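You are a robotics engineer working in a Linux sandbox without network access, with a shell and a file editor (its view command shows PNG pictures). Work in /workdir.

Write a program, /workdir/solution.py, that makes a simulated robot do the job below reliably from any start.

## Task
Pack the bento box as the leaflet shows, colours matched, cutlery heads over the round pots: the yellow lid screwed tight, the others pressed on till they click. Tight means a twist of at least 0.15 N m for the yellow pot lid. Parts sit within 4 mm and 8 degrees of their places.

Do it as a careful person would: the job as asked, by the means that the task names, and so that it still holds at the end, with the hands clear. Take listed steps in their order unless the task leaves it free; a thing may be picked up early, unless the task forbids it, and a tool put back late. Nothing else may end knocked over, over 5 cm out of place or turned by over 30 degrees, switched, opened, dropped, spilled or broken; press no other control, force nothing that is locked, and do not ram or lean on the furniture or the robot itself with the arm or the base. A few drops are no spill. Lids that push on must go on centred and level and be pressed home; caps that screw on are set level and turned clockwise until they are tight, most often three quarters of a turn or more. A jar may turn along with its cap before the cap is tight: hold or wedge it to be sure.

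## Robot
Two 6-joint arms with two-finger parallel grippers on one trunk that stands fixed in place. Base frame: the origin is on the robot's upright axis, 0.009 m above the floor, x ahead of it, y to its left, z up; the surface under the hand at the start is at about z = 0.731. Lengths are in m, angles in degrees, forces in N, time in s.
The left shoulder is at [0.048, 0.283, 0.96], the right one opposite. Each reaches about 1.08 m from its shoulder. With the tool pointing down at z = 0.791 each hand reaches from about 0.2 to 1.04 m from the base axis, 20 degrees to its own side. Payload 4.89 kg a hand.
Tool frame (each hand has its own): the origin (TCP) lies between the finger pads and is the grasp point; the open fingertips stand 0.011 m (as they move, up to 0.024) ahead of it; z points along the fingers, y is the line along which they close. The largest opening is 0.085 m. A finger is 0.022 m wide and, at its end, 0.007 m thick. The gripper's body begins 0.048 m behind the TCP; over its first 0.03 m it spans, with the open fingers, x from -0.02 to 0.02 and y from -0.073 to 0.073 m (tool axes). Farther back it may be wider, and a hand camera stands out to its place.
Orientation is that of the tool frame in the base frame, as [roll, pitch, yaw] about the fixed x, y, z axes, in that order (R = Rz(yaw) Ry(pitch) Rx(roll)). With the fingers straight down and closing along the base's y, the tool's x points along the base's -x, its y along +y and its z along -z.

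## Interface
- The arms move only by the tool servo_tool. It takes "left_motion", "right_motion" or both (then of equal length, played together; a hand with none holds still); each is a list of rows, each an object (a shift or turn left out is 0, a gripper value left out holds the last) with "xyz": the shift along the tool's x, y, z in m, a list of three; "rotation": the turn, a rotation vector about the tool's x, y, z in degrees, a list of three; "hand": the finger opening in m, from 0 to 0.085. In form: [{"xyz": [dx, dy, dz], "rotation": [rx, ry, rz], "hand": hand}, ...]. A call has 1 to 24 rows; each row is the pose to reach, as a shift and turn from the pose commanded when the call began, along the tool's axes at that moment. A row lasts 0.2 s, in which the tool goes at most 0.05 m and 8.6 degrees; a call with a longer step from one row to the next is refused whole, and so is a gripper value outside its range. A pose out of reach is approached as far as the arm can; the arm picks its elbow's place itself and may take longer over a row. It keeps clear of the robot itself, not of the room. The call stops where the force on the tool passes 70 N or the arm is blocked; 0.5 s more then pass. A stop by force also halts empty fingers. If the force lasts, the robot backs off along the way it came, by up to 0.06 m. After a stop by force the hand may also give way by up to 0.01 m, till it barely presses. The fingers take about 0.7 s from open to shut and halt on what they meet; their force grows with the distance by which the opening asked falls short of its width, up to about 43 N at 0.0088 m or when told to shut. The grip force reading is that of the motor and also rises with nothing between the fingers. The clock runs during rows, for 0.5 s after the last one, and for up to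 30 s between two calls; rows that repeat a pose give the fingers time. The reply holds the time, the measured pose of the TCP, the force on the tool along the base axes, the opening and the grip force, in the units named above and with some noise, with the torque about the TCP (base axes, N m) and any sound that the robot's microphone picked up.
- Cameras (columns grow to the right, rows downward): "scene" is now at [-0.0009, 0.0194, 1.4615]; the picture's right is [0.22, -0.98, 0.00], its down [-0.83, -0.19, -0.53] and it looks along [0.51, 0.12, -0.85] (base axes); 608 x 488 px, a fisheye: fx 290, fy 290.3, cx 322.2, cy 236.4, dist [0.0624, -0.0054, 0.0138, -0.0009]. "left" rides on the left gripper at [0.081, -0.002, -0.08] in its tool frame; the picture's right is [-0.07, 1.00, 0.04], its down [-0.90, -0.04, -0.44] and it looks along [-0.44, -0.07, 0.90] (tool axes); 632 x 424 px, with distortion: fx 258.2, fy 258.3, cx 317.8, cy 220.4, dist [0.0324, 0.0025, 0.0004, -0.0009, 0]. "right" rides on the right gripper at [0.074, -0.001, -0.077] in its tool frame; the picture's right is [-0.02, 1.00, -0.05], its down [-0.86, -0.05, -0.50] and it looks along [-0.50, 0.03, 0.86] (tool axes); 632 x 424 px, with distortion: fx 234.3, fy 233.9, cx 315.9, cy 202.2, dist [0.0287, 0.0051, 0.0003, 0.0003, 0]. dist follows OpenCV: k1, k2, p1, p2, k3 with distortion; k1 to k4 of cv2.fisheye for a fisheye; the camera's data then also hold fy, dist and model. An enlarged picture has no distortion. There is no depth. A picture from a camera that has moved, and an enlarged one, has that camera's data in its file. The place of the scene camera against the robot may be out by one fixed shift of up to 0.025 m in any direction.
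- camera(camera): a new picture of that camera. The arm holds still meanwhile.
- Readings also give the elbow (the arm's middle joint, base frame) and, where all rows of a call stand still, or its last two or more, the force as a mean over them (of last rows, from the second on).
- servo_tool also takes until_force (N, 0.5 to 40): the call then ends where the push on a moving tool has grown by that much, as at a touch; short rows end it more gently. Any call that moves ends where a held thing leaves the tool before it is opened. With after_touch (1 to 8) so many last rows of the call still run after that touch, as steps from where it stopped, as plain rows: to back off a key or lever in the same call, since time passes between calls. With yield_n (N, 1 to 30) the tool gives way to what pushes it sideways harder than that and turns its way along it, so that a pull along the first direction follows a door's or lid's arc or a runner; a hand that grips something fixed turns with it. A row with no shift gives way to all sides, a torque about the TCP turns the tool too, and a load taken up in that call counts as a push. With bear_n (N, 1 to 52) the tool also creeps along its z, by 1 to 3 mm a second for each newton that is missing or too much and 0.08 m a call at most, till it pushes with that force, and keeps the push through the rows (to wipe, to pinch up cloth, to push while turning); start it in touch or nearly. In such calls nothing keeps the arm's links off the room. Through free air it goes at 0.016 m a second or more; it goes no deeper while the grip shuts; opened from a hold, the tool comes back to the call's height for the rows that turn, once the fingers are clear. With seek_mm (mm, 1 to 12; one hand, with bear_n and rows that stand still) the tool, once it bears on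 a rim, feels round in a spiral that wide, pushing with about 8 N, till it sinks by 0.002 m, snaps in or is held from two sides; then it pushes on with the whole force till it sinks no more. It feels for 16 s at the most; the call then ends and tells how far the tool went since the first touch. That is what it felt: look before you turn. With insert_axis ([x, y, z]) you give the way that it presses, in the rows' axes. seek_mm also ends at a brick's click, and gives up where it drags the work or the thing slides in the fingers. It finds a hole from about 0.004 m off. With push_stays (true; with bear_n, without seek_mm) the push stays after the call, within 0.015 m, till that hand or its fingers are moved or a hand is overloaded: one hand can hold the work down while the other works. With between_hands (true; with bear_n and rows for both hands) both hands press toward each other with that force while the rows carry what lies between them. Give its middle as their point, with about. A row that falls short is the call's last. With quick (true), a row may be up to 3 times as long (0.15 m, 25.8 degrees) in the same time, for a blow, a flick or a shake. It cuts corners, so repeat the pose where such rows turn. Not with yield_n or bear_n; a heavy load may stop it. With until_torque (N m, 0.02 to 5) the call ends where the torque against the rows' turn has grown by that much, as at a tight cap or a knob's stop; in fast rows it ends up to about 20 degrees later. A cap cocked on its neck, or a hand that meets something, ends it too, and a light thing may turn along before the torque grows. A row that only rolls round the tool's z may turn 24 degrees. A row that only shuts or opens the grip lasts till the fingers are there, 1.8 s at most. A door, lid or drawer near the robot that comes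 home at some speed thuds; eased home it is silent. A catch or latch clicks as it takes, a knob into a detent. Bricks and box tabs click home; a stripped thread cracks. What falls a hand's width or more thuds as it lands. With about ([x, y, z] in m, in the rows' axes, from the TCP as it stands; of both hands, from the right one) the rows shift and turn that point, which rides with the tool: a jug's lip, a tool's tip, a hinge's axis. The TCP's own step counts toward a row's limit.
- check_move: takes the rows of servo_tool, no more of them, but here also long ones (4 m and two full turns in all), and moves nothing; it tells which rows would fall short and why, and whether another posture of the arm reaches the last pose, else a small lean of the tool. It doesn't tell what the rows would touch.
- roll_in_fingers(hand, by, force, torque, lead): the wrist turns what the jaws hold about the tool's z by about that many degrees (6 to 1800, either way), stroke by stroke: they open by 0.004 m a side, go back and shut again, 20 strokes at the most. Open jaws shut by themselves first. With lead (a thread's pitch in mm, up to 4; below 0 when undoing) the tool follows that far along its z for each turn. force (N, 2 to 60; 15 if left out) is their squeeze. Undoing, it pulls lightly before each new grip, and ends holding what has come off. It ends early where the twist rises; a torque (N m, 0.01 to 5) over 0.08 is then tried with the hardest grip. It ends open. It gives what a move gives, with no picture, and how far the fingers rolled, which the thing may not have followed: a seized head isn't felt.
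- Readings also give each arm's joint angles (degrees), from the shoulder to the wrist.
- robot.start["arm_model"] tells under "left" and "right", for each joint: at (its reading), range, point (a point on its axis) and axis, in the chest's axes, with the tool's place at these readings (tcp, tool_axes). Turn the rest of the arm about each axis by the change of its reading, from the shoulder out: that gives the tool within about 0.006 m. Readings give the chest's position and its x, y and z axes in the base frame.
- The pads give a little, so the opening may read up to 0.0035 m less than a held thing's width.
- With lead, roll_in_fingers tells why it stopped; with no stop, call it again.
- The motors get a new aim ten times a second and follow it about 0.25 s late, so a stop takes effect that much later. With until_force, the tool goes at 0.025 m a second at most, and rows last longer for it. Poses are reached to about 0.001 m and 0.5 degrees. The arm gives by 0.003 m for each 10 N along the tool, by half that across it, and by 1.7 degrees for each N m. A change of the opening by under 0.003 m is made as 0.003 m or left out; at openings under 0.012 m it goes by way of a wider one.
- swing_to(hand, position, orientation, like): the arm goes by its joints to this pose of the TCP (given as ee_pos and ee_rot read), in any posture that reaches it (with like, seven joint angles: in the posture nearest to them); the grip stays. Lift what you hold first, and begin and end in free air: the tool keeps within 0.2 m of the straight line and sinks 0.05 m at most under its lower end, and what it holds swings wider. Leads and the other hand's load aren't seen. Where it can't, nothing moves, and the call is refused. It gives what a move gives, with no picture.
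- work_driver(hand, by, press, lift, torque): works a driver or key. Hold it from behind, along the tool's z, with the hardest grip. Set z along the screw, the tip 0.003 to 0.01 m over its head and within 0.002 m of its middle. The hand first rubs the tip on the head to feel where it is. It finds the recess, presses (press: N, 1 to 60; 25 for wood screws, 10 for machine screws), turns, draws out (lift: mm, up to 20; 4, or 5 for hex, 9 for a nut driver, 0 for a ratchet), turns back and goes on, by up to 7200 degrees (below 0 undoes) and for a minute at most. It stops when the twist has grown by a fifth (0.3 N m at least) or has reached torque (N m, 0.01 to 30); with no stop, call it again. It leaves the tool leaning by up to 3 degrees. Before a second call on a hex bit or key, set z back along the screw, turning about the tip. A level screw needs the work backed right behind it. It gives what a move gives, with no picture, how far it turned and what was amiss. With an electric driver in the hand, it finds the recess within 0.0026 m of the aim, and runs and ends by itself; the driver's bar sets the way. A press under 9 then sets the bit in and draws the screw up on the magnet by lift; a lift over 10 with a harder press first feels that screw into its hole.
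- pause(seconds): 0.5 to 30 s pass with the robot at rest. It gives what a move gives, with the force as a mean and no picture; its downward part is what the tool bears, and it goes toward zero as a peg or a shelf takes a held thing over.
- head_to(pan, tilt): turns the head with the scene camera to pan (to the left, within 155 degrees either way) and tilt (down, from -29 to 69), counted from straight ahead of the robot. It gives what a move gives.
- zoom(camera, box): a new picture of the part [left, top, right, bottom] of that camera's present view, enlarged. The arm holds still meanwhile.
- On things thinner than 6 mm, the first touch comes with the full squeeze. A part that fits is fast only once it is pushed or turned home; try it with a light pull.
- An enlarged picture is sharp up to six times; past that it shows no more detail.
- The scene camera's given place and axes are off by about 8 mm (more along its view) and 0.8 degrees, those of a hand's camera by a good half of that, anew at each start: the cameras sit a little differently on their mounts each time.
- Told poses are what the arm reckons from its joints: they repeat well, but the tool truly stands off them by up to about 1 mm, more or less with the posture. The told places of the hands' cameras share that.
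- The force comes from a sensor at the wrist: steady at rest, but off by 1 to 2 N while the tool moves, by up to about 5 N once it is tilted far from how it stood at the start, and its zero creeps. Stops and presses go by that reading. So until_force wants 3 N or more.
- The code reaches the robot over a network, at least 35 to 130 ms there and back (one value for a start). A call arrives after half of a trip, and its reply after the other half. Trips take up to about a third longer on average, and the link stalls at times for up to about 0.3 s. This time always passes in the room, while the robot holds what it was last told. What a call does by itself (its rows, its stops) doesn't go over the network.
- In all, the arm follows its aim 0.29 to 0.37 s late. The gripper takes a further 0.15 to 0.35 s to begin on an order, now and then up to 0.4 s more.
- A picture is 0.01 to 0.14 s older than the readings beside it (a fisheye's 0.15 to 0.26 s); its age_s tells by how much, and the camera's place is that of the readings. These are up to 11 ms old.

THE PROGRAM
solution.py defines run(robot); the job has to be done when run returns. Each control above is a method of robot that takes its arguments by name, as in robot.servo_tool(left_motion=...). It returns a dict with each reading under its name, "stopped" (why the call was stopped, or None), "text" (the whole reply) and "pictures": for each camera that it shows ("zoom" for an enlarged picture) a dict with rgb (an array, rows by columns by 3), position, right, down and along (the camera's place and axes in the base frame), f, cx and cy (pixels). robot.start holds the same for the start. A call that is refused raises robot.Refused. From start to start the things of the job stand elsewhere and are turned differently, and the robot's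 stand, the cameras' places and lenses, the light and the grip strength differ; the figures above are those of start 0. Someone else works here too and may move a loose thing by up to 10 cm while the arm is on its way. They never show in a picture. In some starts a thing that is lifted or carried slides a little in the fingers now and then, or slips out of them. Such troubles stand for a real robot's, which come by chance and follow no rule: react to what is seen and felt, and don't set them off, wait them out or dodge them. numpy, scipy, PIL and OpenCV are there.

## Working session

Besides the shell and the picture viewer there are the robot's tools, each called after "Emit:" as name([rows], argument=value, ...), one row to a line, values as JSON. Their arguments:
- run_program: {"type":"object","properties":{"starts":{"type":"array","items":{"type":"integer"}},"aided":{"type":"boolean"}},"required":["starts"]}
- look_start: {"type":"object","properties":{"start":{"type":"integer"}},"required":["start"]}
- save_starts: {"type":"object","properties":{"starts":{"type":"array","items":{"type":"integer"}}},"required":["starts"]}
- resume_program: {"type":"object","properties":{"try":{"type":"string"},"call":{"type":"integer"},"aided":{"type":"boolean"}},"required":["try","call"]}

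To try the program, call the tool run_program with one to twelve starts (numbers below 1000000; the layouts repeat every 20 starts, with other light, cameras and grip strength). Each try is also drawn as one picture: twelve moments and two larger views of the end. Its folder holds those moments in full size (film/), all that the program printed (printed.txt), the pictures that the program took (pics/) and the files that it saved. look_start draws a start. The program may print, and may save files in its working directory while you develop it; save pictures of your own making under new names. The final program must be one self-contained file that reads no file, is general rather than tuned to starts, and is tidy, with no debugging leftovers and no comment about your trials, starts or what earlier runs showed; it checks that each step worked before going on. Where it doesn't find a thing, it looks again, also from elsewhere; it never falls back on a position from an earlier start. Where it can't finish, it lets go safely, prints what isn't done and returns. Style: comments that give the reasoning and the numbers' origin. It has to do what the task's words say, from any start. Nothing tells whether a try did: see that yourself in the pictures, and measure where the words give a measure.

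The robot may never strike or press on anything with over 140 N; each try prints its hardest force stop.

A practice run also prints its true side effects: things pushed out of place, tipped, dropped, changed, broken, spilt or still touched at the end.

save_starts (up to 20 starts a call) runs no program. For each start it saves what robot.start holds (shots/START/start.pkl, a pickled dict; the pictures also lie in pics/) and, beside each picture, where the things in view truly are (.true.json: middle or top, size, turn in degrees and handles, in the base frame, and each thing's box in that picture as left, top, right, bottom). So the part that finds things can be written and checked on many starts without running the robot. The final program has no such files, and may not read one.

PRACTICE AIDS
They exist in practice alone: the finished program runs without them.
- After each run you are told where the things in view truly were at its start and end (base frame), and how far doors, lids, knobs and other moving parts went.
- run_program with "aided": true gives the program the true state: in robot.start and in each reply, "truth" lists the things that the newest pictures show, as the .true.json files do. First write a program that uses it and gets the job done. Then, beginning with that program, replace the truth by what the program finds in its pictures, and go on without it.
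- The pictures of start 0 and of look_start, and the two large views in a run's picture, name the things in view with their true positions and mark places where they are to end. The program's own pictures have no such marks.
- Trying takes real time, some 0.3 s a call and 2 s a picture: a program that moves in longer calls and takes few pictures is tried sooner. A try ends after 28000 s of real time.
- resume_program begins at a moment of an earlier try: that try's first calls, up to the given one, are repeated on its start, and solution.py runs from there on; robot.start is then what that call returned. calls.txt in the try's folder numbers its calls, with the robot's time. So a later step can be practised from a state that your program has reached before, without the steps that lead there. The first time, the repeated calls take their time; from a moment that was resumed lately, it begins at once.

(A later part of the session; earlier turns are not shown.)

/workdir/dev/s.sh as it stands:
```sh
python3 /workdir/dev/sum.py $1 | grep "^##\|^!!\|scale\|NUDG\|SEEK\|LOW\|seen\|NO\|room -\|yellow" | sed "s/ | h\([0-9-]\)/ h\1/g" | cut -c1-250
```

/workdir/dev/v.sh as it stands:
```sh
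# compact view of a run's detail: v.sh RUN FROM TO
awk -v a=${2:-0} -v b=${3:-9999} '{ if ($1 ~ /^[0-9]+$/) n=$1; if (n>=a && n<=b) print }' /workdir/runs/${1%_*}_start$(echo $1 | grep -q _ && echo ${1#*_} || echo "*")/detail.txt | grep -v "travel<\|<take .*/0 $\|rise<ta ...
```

Emit:
run_program(starts=[25,21,22,23,26,49], aided=true)

```text
start 25: the program ran to its end; ended at 999 s after 546 calls; force stops 0; side effects: none; picture: runs/026_start25/film.png
truly, at the start (base frame, m): bento box middle [0.493, 0.083, 0.777], turned -100.0 degrees; ice pack middle [0.317, 0.048, 0.762], turned 4.0 degrees; divider middle [0.673, 0.099, 0.768], turned -111.0 degrees; divider middle [0.638, 0.112, 0.768], turned -111.0 degrees; lettuce tub middle [0.434, -0.171, 0.759], turned -175.0 degrees; mince tub middle [0.627, -0.139, 0.759], turned -131.0 degrees; salsa pot middle [0.377, -0.251, 0.759], turned 175.0 degrees; dressing pot middle [0.572, -0.288, 0.759], turned -53.0 degrees; travel fork middle [0.351, 0.226, 0.744], turned 86.0 degrees; travel spoon middle [0.433, 0.355, 0.744], turned 83.0 degrees; cutlery rest middle [0.534, 0.378, 0.747], turned -101.0 degrees; green tub lid middle [0.47, -0.298, 0.745], turned -32.0 degrees; brown tub lid middle [0.378, -0.398, 0.745], turned 33.0 degrees; red pot lid middle [0.713, -0.354, 0.745], turned -32.0 degrees; yellow pot lid middle [0.624, -0.469, 0.745], turned -151.0 degrees; bento lid middle [0.731, 0.38, 0.758], turned 79.0 degrees
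truly, at the end (base frame, m): bento box middle [0.497, 0.085, 0.777], turned -101.0 degrees; divider middle [0.487, 0.025, 0.767], turned -101.0 degrees; divider middle [0.508, 0.146, 0.767], turned -100.0 degrees; mince tub middle [0.464, 0.155, 0.764], turned -100.0 degrees; cutlery rest middle [0.498, 0.084, 0.797], turned -100.0 degrees; bento lid middle [0.497, 0.085, 0.826], turned 79.0 degrees
the salsa pot is no longer where it was seen; trying again
the spoon is no longer where it was seen; trying again
left: [] calls 546 cpu 38

start 21: the program ran to its end; ended at 934 s after 526 calls; force stops 0; side effects: none; picture: runs/026_start21/film.png
truly, at the start (base frame, m): bento box middle [0.474, 0.026, 0.778], turned 180.0 degrees; ice pack middle [0.309, -0.051, 0.764], turned 1.0 degrees; divider middle [0.425, -0.519, 0.769], turned -48.0 degrees; divider middle [0.398, -0.544, 0.769], turned -48.0 degrees; lettuce tub middle [0.529, -0.24, 0.761], turned 106.0 degrees; mince tub middle [0.33, -0.218, 0.761], turned -40.0 degrees; salsa pot middle [0.618, -0.139, 0.761], turned -33.0 degrees; dressing pot middle [0.389, -0.396, 0.761], turned 44.0 degrees; travel fork middle [0.354, 0.366, 0.746], turned -102.0 degrees; travel spoon middle [0.342, 0.156, 0.746], turned 72.0 degrees; cutlery rest middle [0.481, 0.337, 0.749], turned -97.0 degrees; green tub lid middle [0.648, -0.463, 0.747], turned -33.0 degrees; brown tub lid middle [0.558, -0.367, 0.747], turned -79.0 degrees; red pot lid middle [0.456, -0.109, 0.747], turned 178.0 degrees; yellow pot lid middle [0.417, -0.309, 0.747], turned -177.0 degrees; bento lid middle [0.631, 0.279, 0.76], turned -100.0 degrees
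truly, at the end (base frame, m): bento box middle [0.475, 0.029, 0.778], turned 180.0 degrees; lettuce tub middle [0.535, -0.015, 0.765], turned 180.0 degrees; salsa pot middle [0.415, -0.015, 0.765], turned 58.0 degrees; cutlery rest middle [0.475, 0.029, 0.797], turned -180.0 degrees; green tub lid middle [0.535, -0.015, 0.782], turned 0.0 degrees; brown tub lid middle [0.535, 0.072, 0.782], turned -1.0 degrees; red pot lid middle [0.415, -0.015, 0.782], turned -167.0 degrees; yellow pot lid middle [0.416, 0.073, 0.782], turned -109.0 degrees; bento lid middle [0.475, 0.029, 0.825], turned -180.0 degrees; divider rack middle [0.411, -0.532, 0.751], turned 132.0 degrees
left: [] calls 526 cpu 25

start 22: the program ran to its end; ended at 991 s after 541 calls; force stops 0; side effects: none; picture: runs/026_start22/film.png
truly, at the start (base frame, m): bento box middle [0.68, 0.01, 0.769], turned -95.0 degrees; ice pack middle [0.539, 0.074, 0.754], turned 163.0 degrees; divider middle [0.487, -0.132, 0.759], turned -4.0 degrees; divider middle [0.496, -0.171, 0.759], turned -4.0 degrees; lettuce tub middle [0.61, -0.198, 0.751], turned 62.0 degrees; mince tub middle [0.81, -0.157, 0.751], turned -109.0 degrees; salsa pot middle [0.734, -0.363, 0.751], turned 89.0 degrees; dressing pot middle [0.72, -0.185, 0.751], turned 103.0 degrees; travel fork middle [0.499, 0.46, 0.736], turned -86.0 degrees; travel spoon middle [0.469, 0.129, 0.736], turned -105.0 degrees; cutlery rest middle [0.569, 0.325, 0.738], turned -99.0 degrees; green tub lid middle [0.512, -0.42, 0.737], turned 51.0 degrees; brown tub lid middle [0.56, -0.298, 0.737], turned 176.0 degrees; red pot lid middle [0.805, -0.439, 0.737], turned 3.0 degrees; yellow pot lid middle [0.723, -0.526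, 0.737], turned 158.0 degrees; bento lid middle [0.751, 0.329, 0.75], turned 180.0 degrees
truly, at the end (base frame, m): bento box middle [0.738, 0.038, 0.769], turned -94.0 degrees; ice pack middle [0.737, 0.038, 0.758], turned 86.0 degrees; divider middle [0.743, 0.1, 0.758], turned 85.0 degrees; divider middle [0.733, -0.023, 0.758], turned 86.0 degrees; lettuce tub middle [0.788, 0.097, 0.755], turned 86.0 degrees; mince tub middle [0.698, 0.104, 0.755], turned -94.0 degrees; salsa pot middle [0.778, -0.028, 0.755], turned 84.0 degrees; dressing pot middle [0.689, -0.02, 0.755], turned 96.0 degrees; travel fork middle [0.499, 0.46, 0.736], turned -86.0 degrees; travel spoon middle [0.724, 0.039, 0.795], turned -94.0 degrees; cutlery rest middle [0.738, 0.038, 0.789], turned -94.0 degrees; green tub lid middle [0.788, 0.097, 0.773], turned 86.0 degrees; brown tub lid middle [0.698, 0.104, 0.773], turned -94.0 degrees; red pot lid middle [0.778, -0.028, 0.773], turned -1.0 degrees; yellow pot lid middle [0.689, -0.02, 0.773], turned -16.0 degrees; bento lid middle [0.751, 0.329, 0.75], turned 180.0 degrees
the views of the box do not agree; looking again
the fork is not where it was seen; trying again
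the fork is not where it was seen; trying again
the fork is not where it was seen; trying again
gave up: the fork is not where it was seen
left: [['fork'], ['box lid']] calls 541 cpu 29

start 23: the program ran to its end; ended at 982 s after 575 calls; force stops 0; side effects: none; picture: runs/026_start23/film.png
truly, at the start (base frame, m): bento box middle [0.553, -0.025, 0.781], turned -167.0 degrees; ice pack middle [0.385, -0.187, 0.767], turned 164.0 degrees; divider middle [0.602, -0.279, 0.772], turned 105.0 degrees; divider middle [0.638, -0.269, 0.772], turned 105.0 degrees; lettuce tub middle [0.511, -0.275, 0.764], turned -92.0 degrees; mince tub middle [0.385, -0.336, 0.764], turned 157.0 degrees; salsa pot middle [0.643, -0.523, 0.764], turned 115.0 degrees; dressing pot middle [0.72, -0.229, 0.764], turned 30.0 degrees; travel fork middle [0.361, 0.277, 0.749], turned -103.0 degrees; travel spoon middle [0.338, 0.089, 0.749], turned -96.0 degrees; cutlery rest middle [0.425, 0.239, 0.751], turned -100.0 degrees; green tub lid middle [0.376, -0.476, 0.75], turned 119.0 degrees; brown tub lid middle [0.66, -0.441, 0.75], turned 24.0 degrees; red pot lid middle [0.469, -0.536, 0.75], turned 130.0 degrees; yellow pot lid middle [0.463, -0.609, 0.75], turned -99.0 degrees; bento lid middle [0.618, 0.205, 0.763], turned 178.0 degrees
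truly, at the end (base frame, m): bento box middle [0.563, -0.085, 0.781], turned -173.0 degrees; ice pack middle [0.563, -0.084, 0.771], turned 8.0 degrees; divider middle [0.622, -0.077, 0.771], turned -173.0 degrees; divider middle [0.502, -0.092, 0.771], turned -172.0 degrees; lettuce tub middle [0.629, -0.121, 0.768], turned -172.0 degrees; mince tub middle [0.617, -0.033, 0.768], turned -172.0 degrees; salsa pot middle [0.508, -0.137, 0.768], turned 32.0 degrees; dressing pot middle [0.497, -0.048, 0.768], turned -55.0 degrees; travel fork middle [0.563, -0.1, 0.806], turned -173.0 degrees; cutlery rest middle [0.563, -0.085, 0.801], turned -173.0 degrees; brown tub lid middle [0.617, -0.033, 0.785], turned 7.0 degrees; bento lid middle [0.563, -0.085, 0.829], turned -172.0 degrees; divider rack middle [0.62, -0.274, 0.753], turned -75.0 degrees
the views of the box do not agree; looking again
left: [] calls 575 cpu 22

start 26: the program ran to its end; ended at 924 s after 538 calls; force stops 0; side effects: none; picture: runs/026_start26/film.png
truly, at the start (base frame, m): bento box middle [0.564, -0.009, 0.77], turned -90.0 degrees; ice pack middle [0.454, 0.148, 0.756], turned 88.0 degrees; divider middle [0.508, -0.247, 0.761], turned -155.0 degrees; divider middle [0.492, -0.213, 0.761], turned -155.0 degrees; lettuce tub middle [0.603, -0.234, 0.752], turned -93.0 degrees; mince tub middle [0.579, -0.315, 0.752], turned 175.0 degrees; salsa pot middle [0.707, -0.177, 0.752], turned 45.0 degrees; dressing pot middle [0.37, -0.462, 0.752], turned 55.0 degrees; travel fork middle [0.37, 0.03, 0.737], turned 94.0 degrees; travel spoon middle [0.449, 0.419, 0.737], turned 107.0 degrees; cutlery rest middle [0.677, 0.179, 0.74], turned 159.0 degrees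; green tub lid middle [0.71, -0.287, 0.738], turned 26.0 degrees; brown tub lid middle [0.436, -0.337, 0.738], turned -151.0 degrees; red pot lid middle [0.649, -0.445, 0.738], turned 166.0 degrees; yellow pot lid middle [0.569, -0.567, 0.738], turned -114.0 degrees; bento lid middle [0.638, 0.421, 0.751], turned 122.0 degrees
truly, at the end (base frame, m): bento box middle [0.568, -0.006, 0.77], turned -91.0 degrees; ice pack middle [0.569, -0.006, 0.76], turned 89.0 degrees; divider middle [0.568, 0.055, 0.76], turned -90.0 degrees; divider middle [0.568, -0.066, 0.76], turned -92.0 degrees; lettuce tub middle [0.613, 0.055, 0.757], turned 90.0 degrees; mince tub middle [0.523, 0.055, 0.757], turned -90.0 degrees; salsa pot middle [0.611, -0.068, 0.757], turned 45.0 degrees; travel spoon middle [0.552, -0.005, 0.796], turned -91.0 degrees; cutlery rest middle [0.567, -0.005, 0.79], turned -91.0 degrees; green tub lid middle [0.613, 0.055, 0.774], turned 90.0 degrees; bento lid middle [0.568, -0.006, 0.818], turned -91.0 degrees; divider rack middle [0.5, -0.23, 0.742], turned 25.0 degrees
the divider is not where it was seen; trying again
left: [] calls 538 cpu 43

start 49: the program ran to its end; ended at 998 s after 560 calls; force stops 0; side effects: none; picture: runs/026_start49/film.png
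truly, at the start (base frame, m): bento box middle [0.649, -0.123, 0.771], turned -98.0 degrees; ice pack middle [0.48, 0.03, 0.758], turned -161.0 degrees; divider middle [0.463, -0.553, 0.763], turned -74.0 degrees; divider middle [0.431, -0.562, 0.763], turned -74.0 degrees; lettuce tub middle [0.784, -0.225, 0.755], turned -91.0 degrees; mince tub middle [0.699, -0.356, 0.755], turned -72.0 degrees; salsa pot middle [0.442, -0.354, 0.755], turned -75.0 degrees; dressing pot middle [0.705, -0.429, 0.755], turned 114.0 degrees; travel fork middle [0.459, -0.161, 0.742], turned -115.0 degrees; travel spoon middle [0.478, 0.338, 0.742], turned -81.0 degrees; cutlery rest middle [0.53, 0.232, 0.744], turned -116.0 degrees; green tub lid middle [0.519, -0.319, 0.743], turned 10.0 degrees; brown tub lid middle [0.541, -0.406, 0.743], turned -79.0 degrees; red pot lid middle [0.863, -0.432, 0.743], turned -157.0 degrees; yellow pot lid middle [0.593, -0.595, 0.743], turned -141.0 degrees; bento lid middle [0.736, 0.219, 0.754], turned -123.0 degrees
truly, at the end (base frame, m): bento box middle [0.65, -0.121, 0.771], turned -99.0 degrees; ice pack middle [0.651, -0.121, 0.762], turned -99.0 degrees; lettuce tub middle [0.697, -0.073, 0.759], turned -99.0 degrees; mince tub middle [0.619, -0.061, 0.759], turned 81.0 degrees; salsa pot middle [0.68, -0.182, 0.759], turned -85.0 degrees; dressing pot middle [0.603, -0.169, 0.759], turned 44.0 degrees; travel fork middle [0.664, -0.125, 0.794], turned -98.0 degrees; travel spoon middle [0.637, -0.123, 0.794], turned -99.0 degrees; cutlery rest middle [0.651, -0.122, 0.789], turned -99.0 degrees; green tub lid middle [0.697, -0.073, 0.774], turned 81.0 degrees; brown tub lid middle [0.619, -0.061, 0.774], turned 81.0 degrees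; red pot lid middle [0.68, -0.182, 0.775], turned 150.0 degrees; bento lid middle [0.65, -0.121, 0.814], turned -99.0 degrees; divider rack middle [0.447, -0.558, 0.746], turned 106.0 degrees
the salsa pot is no longer where it was seen; trying again
left: [] calls 560 cpu 32
```

```bash
cd /workdir; sh dev/s.sh 026
```

```text
## 026_start21
scale 1.0110 table 0.7413  15
   86 divider room 7.6 | held 1.00/1.00 seen [1.2 -0.4 0.0] tilt 0.1 true [-0.3 -0.3 4.2] 0 | [-0.2 0.1 -4.3] | insp 1.00 0.4 -0.5
   113 divider room 28.7 | held 0.91/0.91 | [-0.6 0.0 -0.3] | LOW 129 fit box_is_there box 0.62 | insp 1.00 1.0 -0.5
   245 yellow lid room 90.1 | held 0.93/0.97 | [0.4 -0.1 -4.6] h4.6 h3.4 h2.2 h0.8 h0.4 | T0.24ok | insp 1.00 0.0 0.2
   382 brown lid room 88.9 | held 0.83/0.83 seen [-0.1 0.2 1.7] tilt 0.2 true [-0.5 -0.9 -0.0] 0 | [-0.5 -0.0 0.2] h1.5 | snap['15'] | insp 1.00 -0.4 -0.2
   469 spoon room -8.8 | held 0.90/0.95 | [-0.1 -0.4 -1.4] | insp 0.85 0.7 -0.2
!!!! 526 left: [] calls 526 cpu 25
## 026_start22
!!!! 25 the views of the box do not agree; looking again
scale 1.0547 table 0.7305  15
   109 divider room 15.9 | held 1.00/1.00 | NUDGES 4 False off [-1.4 -0.4 -44.8] | held 1.00/1.00 | [0.0 0.3 -0.4] | insp 0.67 -0.9 0.2
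   151 divider room 29.9 | held 0.78/0.79 seen [-0.1 0.4 1.5] tilt 0.2 true [-0.5 0.6 0.4] 0 | NUDGES 1 [0.3 0.6 0.9] | insp 1.00 -0.3 -0.3
   258 mince tub room 29.9 | held 0.93/0.93 | [0.0 0.1 0.3] | LOW 272 fit box_is_there box 0.53 | insp 0.98 0.3 -0.0
   319 yellow lid room 131.9 | held 1.00/1.00 | [-0.4 0.3 -5.4] h4.5 h3.3 h2.0 h0.8 h0.2 | T0.24ok | insp 1.00 0.1 0.9
!!!! 510 the fork is not where it was seen; trying again
!!!! 520 the fork is not where it was seen; trying again
!!!! 529 the fork is not where it was seen; trying again
!!!! 539 gave up: the fork is not where it was seen
!!!! 541 left: [['fork'], ['box lid']] calls 541 cpu 29
## 026_start23
!!!! 26 the views of the box do not agree; looking again
scale 1.0368 table 0.7439  15
   112 divider room 3.0 | held 1.00/1.00 | NUDGES 4 False off [-1.0 -0.2 -43.4] | held 1.00/1.00 | NUDGES 3 [1.7 0.2 0.3] | insp 0.96 0.5 0.1
   159 divider room 29.4 | held 0.86/0.97 | NUDGES 3 [1.5 -0.0 -0.2] | LOW 181 fit box_is_there box 0.61 | insp 0.84 1.2 -0.7
   271 lettuce tub room 38.0 | held 0.95/0.96 | [-0.2 0.2 1.0] | LOW 285 fit box_is_there box 0.50 | insp 1.00 0.5 -0.8
   367 yellow lid room 53.6 | held 1.00/1.00 | [-0.3 0.1 -4.5] h3.8 h2.6 h1.1 h0.2 | T0.24ok | insp 1.00 0.0 0.4
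   514 spoon room 78.0 | held 0.99/1.00 | NUDGES 3 [1.6 0.1 -1.6] | insp 0.81 1.6 0.2
!!!! 575 left: [] calls 575 cpu 22
## 026_start25
scale 1.0542 table 0.7388  15
   141 salsa pot room 16.4 | LOW 144 fit take salsa pot 0.11
!!!! 144 the salsa pot is no longer where it was seen; trying again
   255 yellow lid room 64.1 | held 1.00/1.00 | [-0.3 -0.4 -5.4] h4.5 h3.3 h2.1 h0.9 h0.5 | T0.24ok | insp 1.00 0.9 0.4
!!!! 454 the spoon is no longer where it was seen; trying again
!!!! 546 left: [] calls 546 cpu 38
## 026_start26
scale 1.0406 table 0.7322  14
!!!! 115 the divider is not where it was seen; trying again
   263 yellow lid room 55.4 | held 1.00/1.00 | [0.2 0.1 -4.1] h3.5 h2.2 h1.1 h0.1 | T0.24ok | insp 1.00 0.7 0.5
!!!! 538 left: [] calls 538 cpu 43
## 026_start49
scale 0.9259 table 0.7379  15
   89 divider room 10.2 | held 1.00/1.00 | NUDGES 3 [1.2 0.1 0.1] | insp 1.00 0.9 -0.4
   124 divider room 26.2 | held 0.95/1.00 seen [0.0 -0.3 1.6] tilt 0.3 true [0.2 -0.5 0.9] 0 | NUDGES 1 [0.0 0.2 0.9] | insp 0.84 1.2 -0.5
   154 salsa pot room 52.3 | LOW 157 fit take salsa pot 0.00
!!!! 157 the salsa pot is no longer where it was seen; trying again
   243 lettuce tub room 12.5 | held 0.96/0.96 | [-0.4 0.3 0.1] | LOW 257 fit box_is_there box 0.65 | insp 1.00 -0.0 -0.7
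   269 yellow lid room 96.1 | held 1.00/1.00 | [0.2 0.0 -4.4] h4.4 h3.5 h2.4 h1.3 h0.0 h0.2 | T0.24ok | insp 1.00 1.3 0.3
!!!! 560 left: [] calls 560 cpu 32
```

```bash
cd /workdir && ls && wc -l src/* && sh dev/v.sh 026_22 495 545
```

```text
__pycache__
dev
mont.py
pics
runs
shots
solution.py
src
start0
tmp
  337 src/a_shapes.py
  261 src/b_vision.py
  172 src/c_hands.py
  245 src/d_scene.py
  488 src/e_job.py
   15 src/f_run.py
 1518 total
495 l feel<lower<set_in 11 p [724.9 62.3 817.1] [-179.8 -0.1 -94.1] F [0.0 -0.4 0.2] T [0.02 0.07 -0.01] w 13.0/33 stopped in row 11 
== lower spoon True off [0.2 0.1 -0.5] [0.2 0.1 -0.0]
496 l fingers<let_go 2 p [725.1 62.2 817.3] [-180.0 -0.1 -94.1] F [-0.1 -0.7 -0.3] T [0.10 0.04 -0.02] w 15.5/0 
497 l move<rise<withdraw<let_go 5 p [724.7 62.2 832.0] [-180.0 -0.1 -94.1] F [-0.1 -0.4 0.3] T [0.06 0.03 -0.04] w 15.5/0 
498 l move<rise<withdraw<let_go 3 p [725.0 62.2 849.8] [-180.0 -0.1 -94.1] F [0.0 -0.5 -0.4] T [0.03 0.06 -0.07] w 15.5/0 
 501 fit find_box box 0.74 d [0.5 -0.0 -0.4] [0.0 0.0 0.1] at [737.4 38.5 730.1] -94.4
502 l move<inspect 3 p [723.9 51.0 879.7] [180.0 0.0 -94.4] F [0.1 -0.7 -0.3] T [0.09 0.07 -0.04] w 85.3/0 
 503 fit inspect spoon 0.79 d [-0.4 0.5 0.0] [0.0 0.0 0.0] at [723.2 38.7 788.3] -94.2
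==== state 503 left [['fork']] cpu 25
 510 search fork [0.48 0.33 0.32 0.21] [701.7 100.6 730.4] -95.4
!!!! 510 the fork is not where it was seen; trying again
 517 search fork [0.52 0.33 0.32 0.19] [702.2 100.9 730.4] -95.4
 520 search fork [0.40 0.35 0.30 0.21] [736.7 75.6 730.4] 85.4
!!!! 520 the fork is not where it was seen; trying again
521 l move<rise<withdraw 5 p [704.4 123.8 865.2] [-179.9 0.1 -95.4] F [-0.2 -0.8 -0.7] T [0.09 0.05 -0.06] w 85.3/0 
522 l move<rise<withdraw 2 p [704.5 123.8 875.1] [-179.9 0.1 -95.4] F [-0.2 -0.7 0.0] T [0.09 0.02 -0.06] w 85.3/0 
 529 search fork [0.48 0.34 0.32 0.24] [701.8 101.1 730.4] -95.4
!!!! 529 the fork is not where it was seen; trying again
 536 search fork [0.51 0.30 0.30 0.17] [702.2 101.0 730.4] -95.4
 539 search fork [0.45 0.28 0.25 0.23] [736.6 75.2 730.5] 85.5
!!!! 539 gave up: the fork is not where it was seen
!!!! 541 left: [['fork'], ['box lid']] calls 541 cpu 29
```

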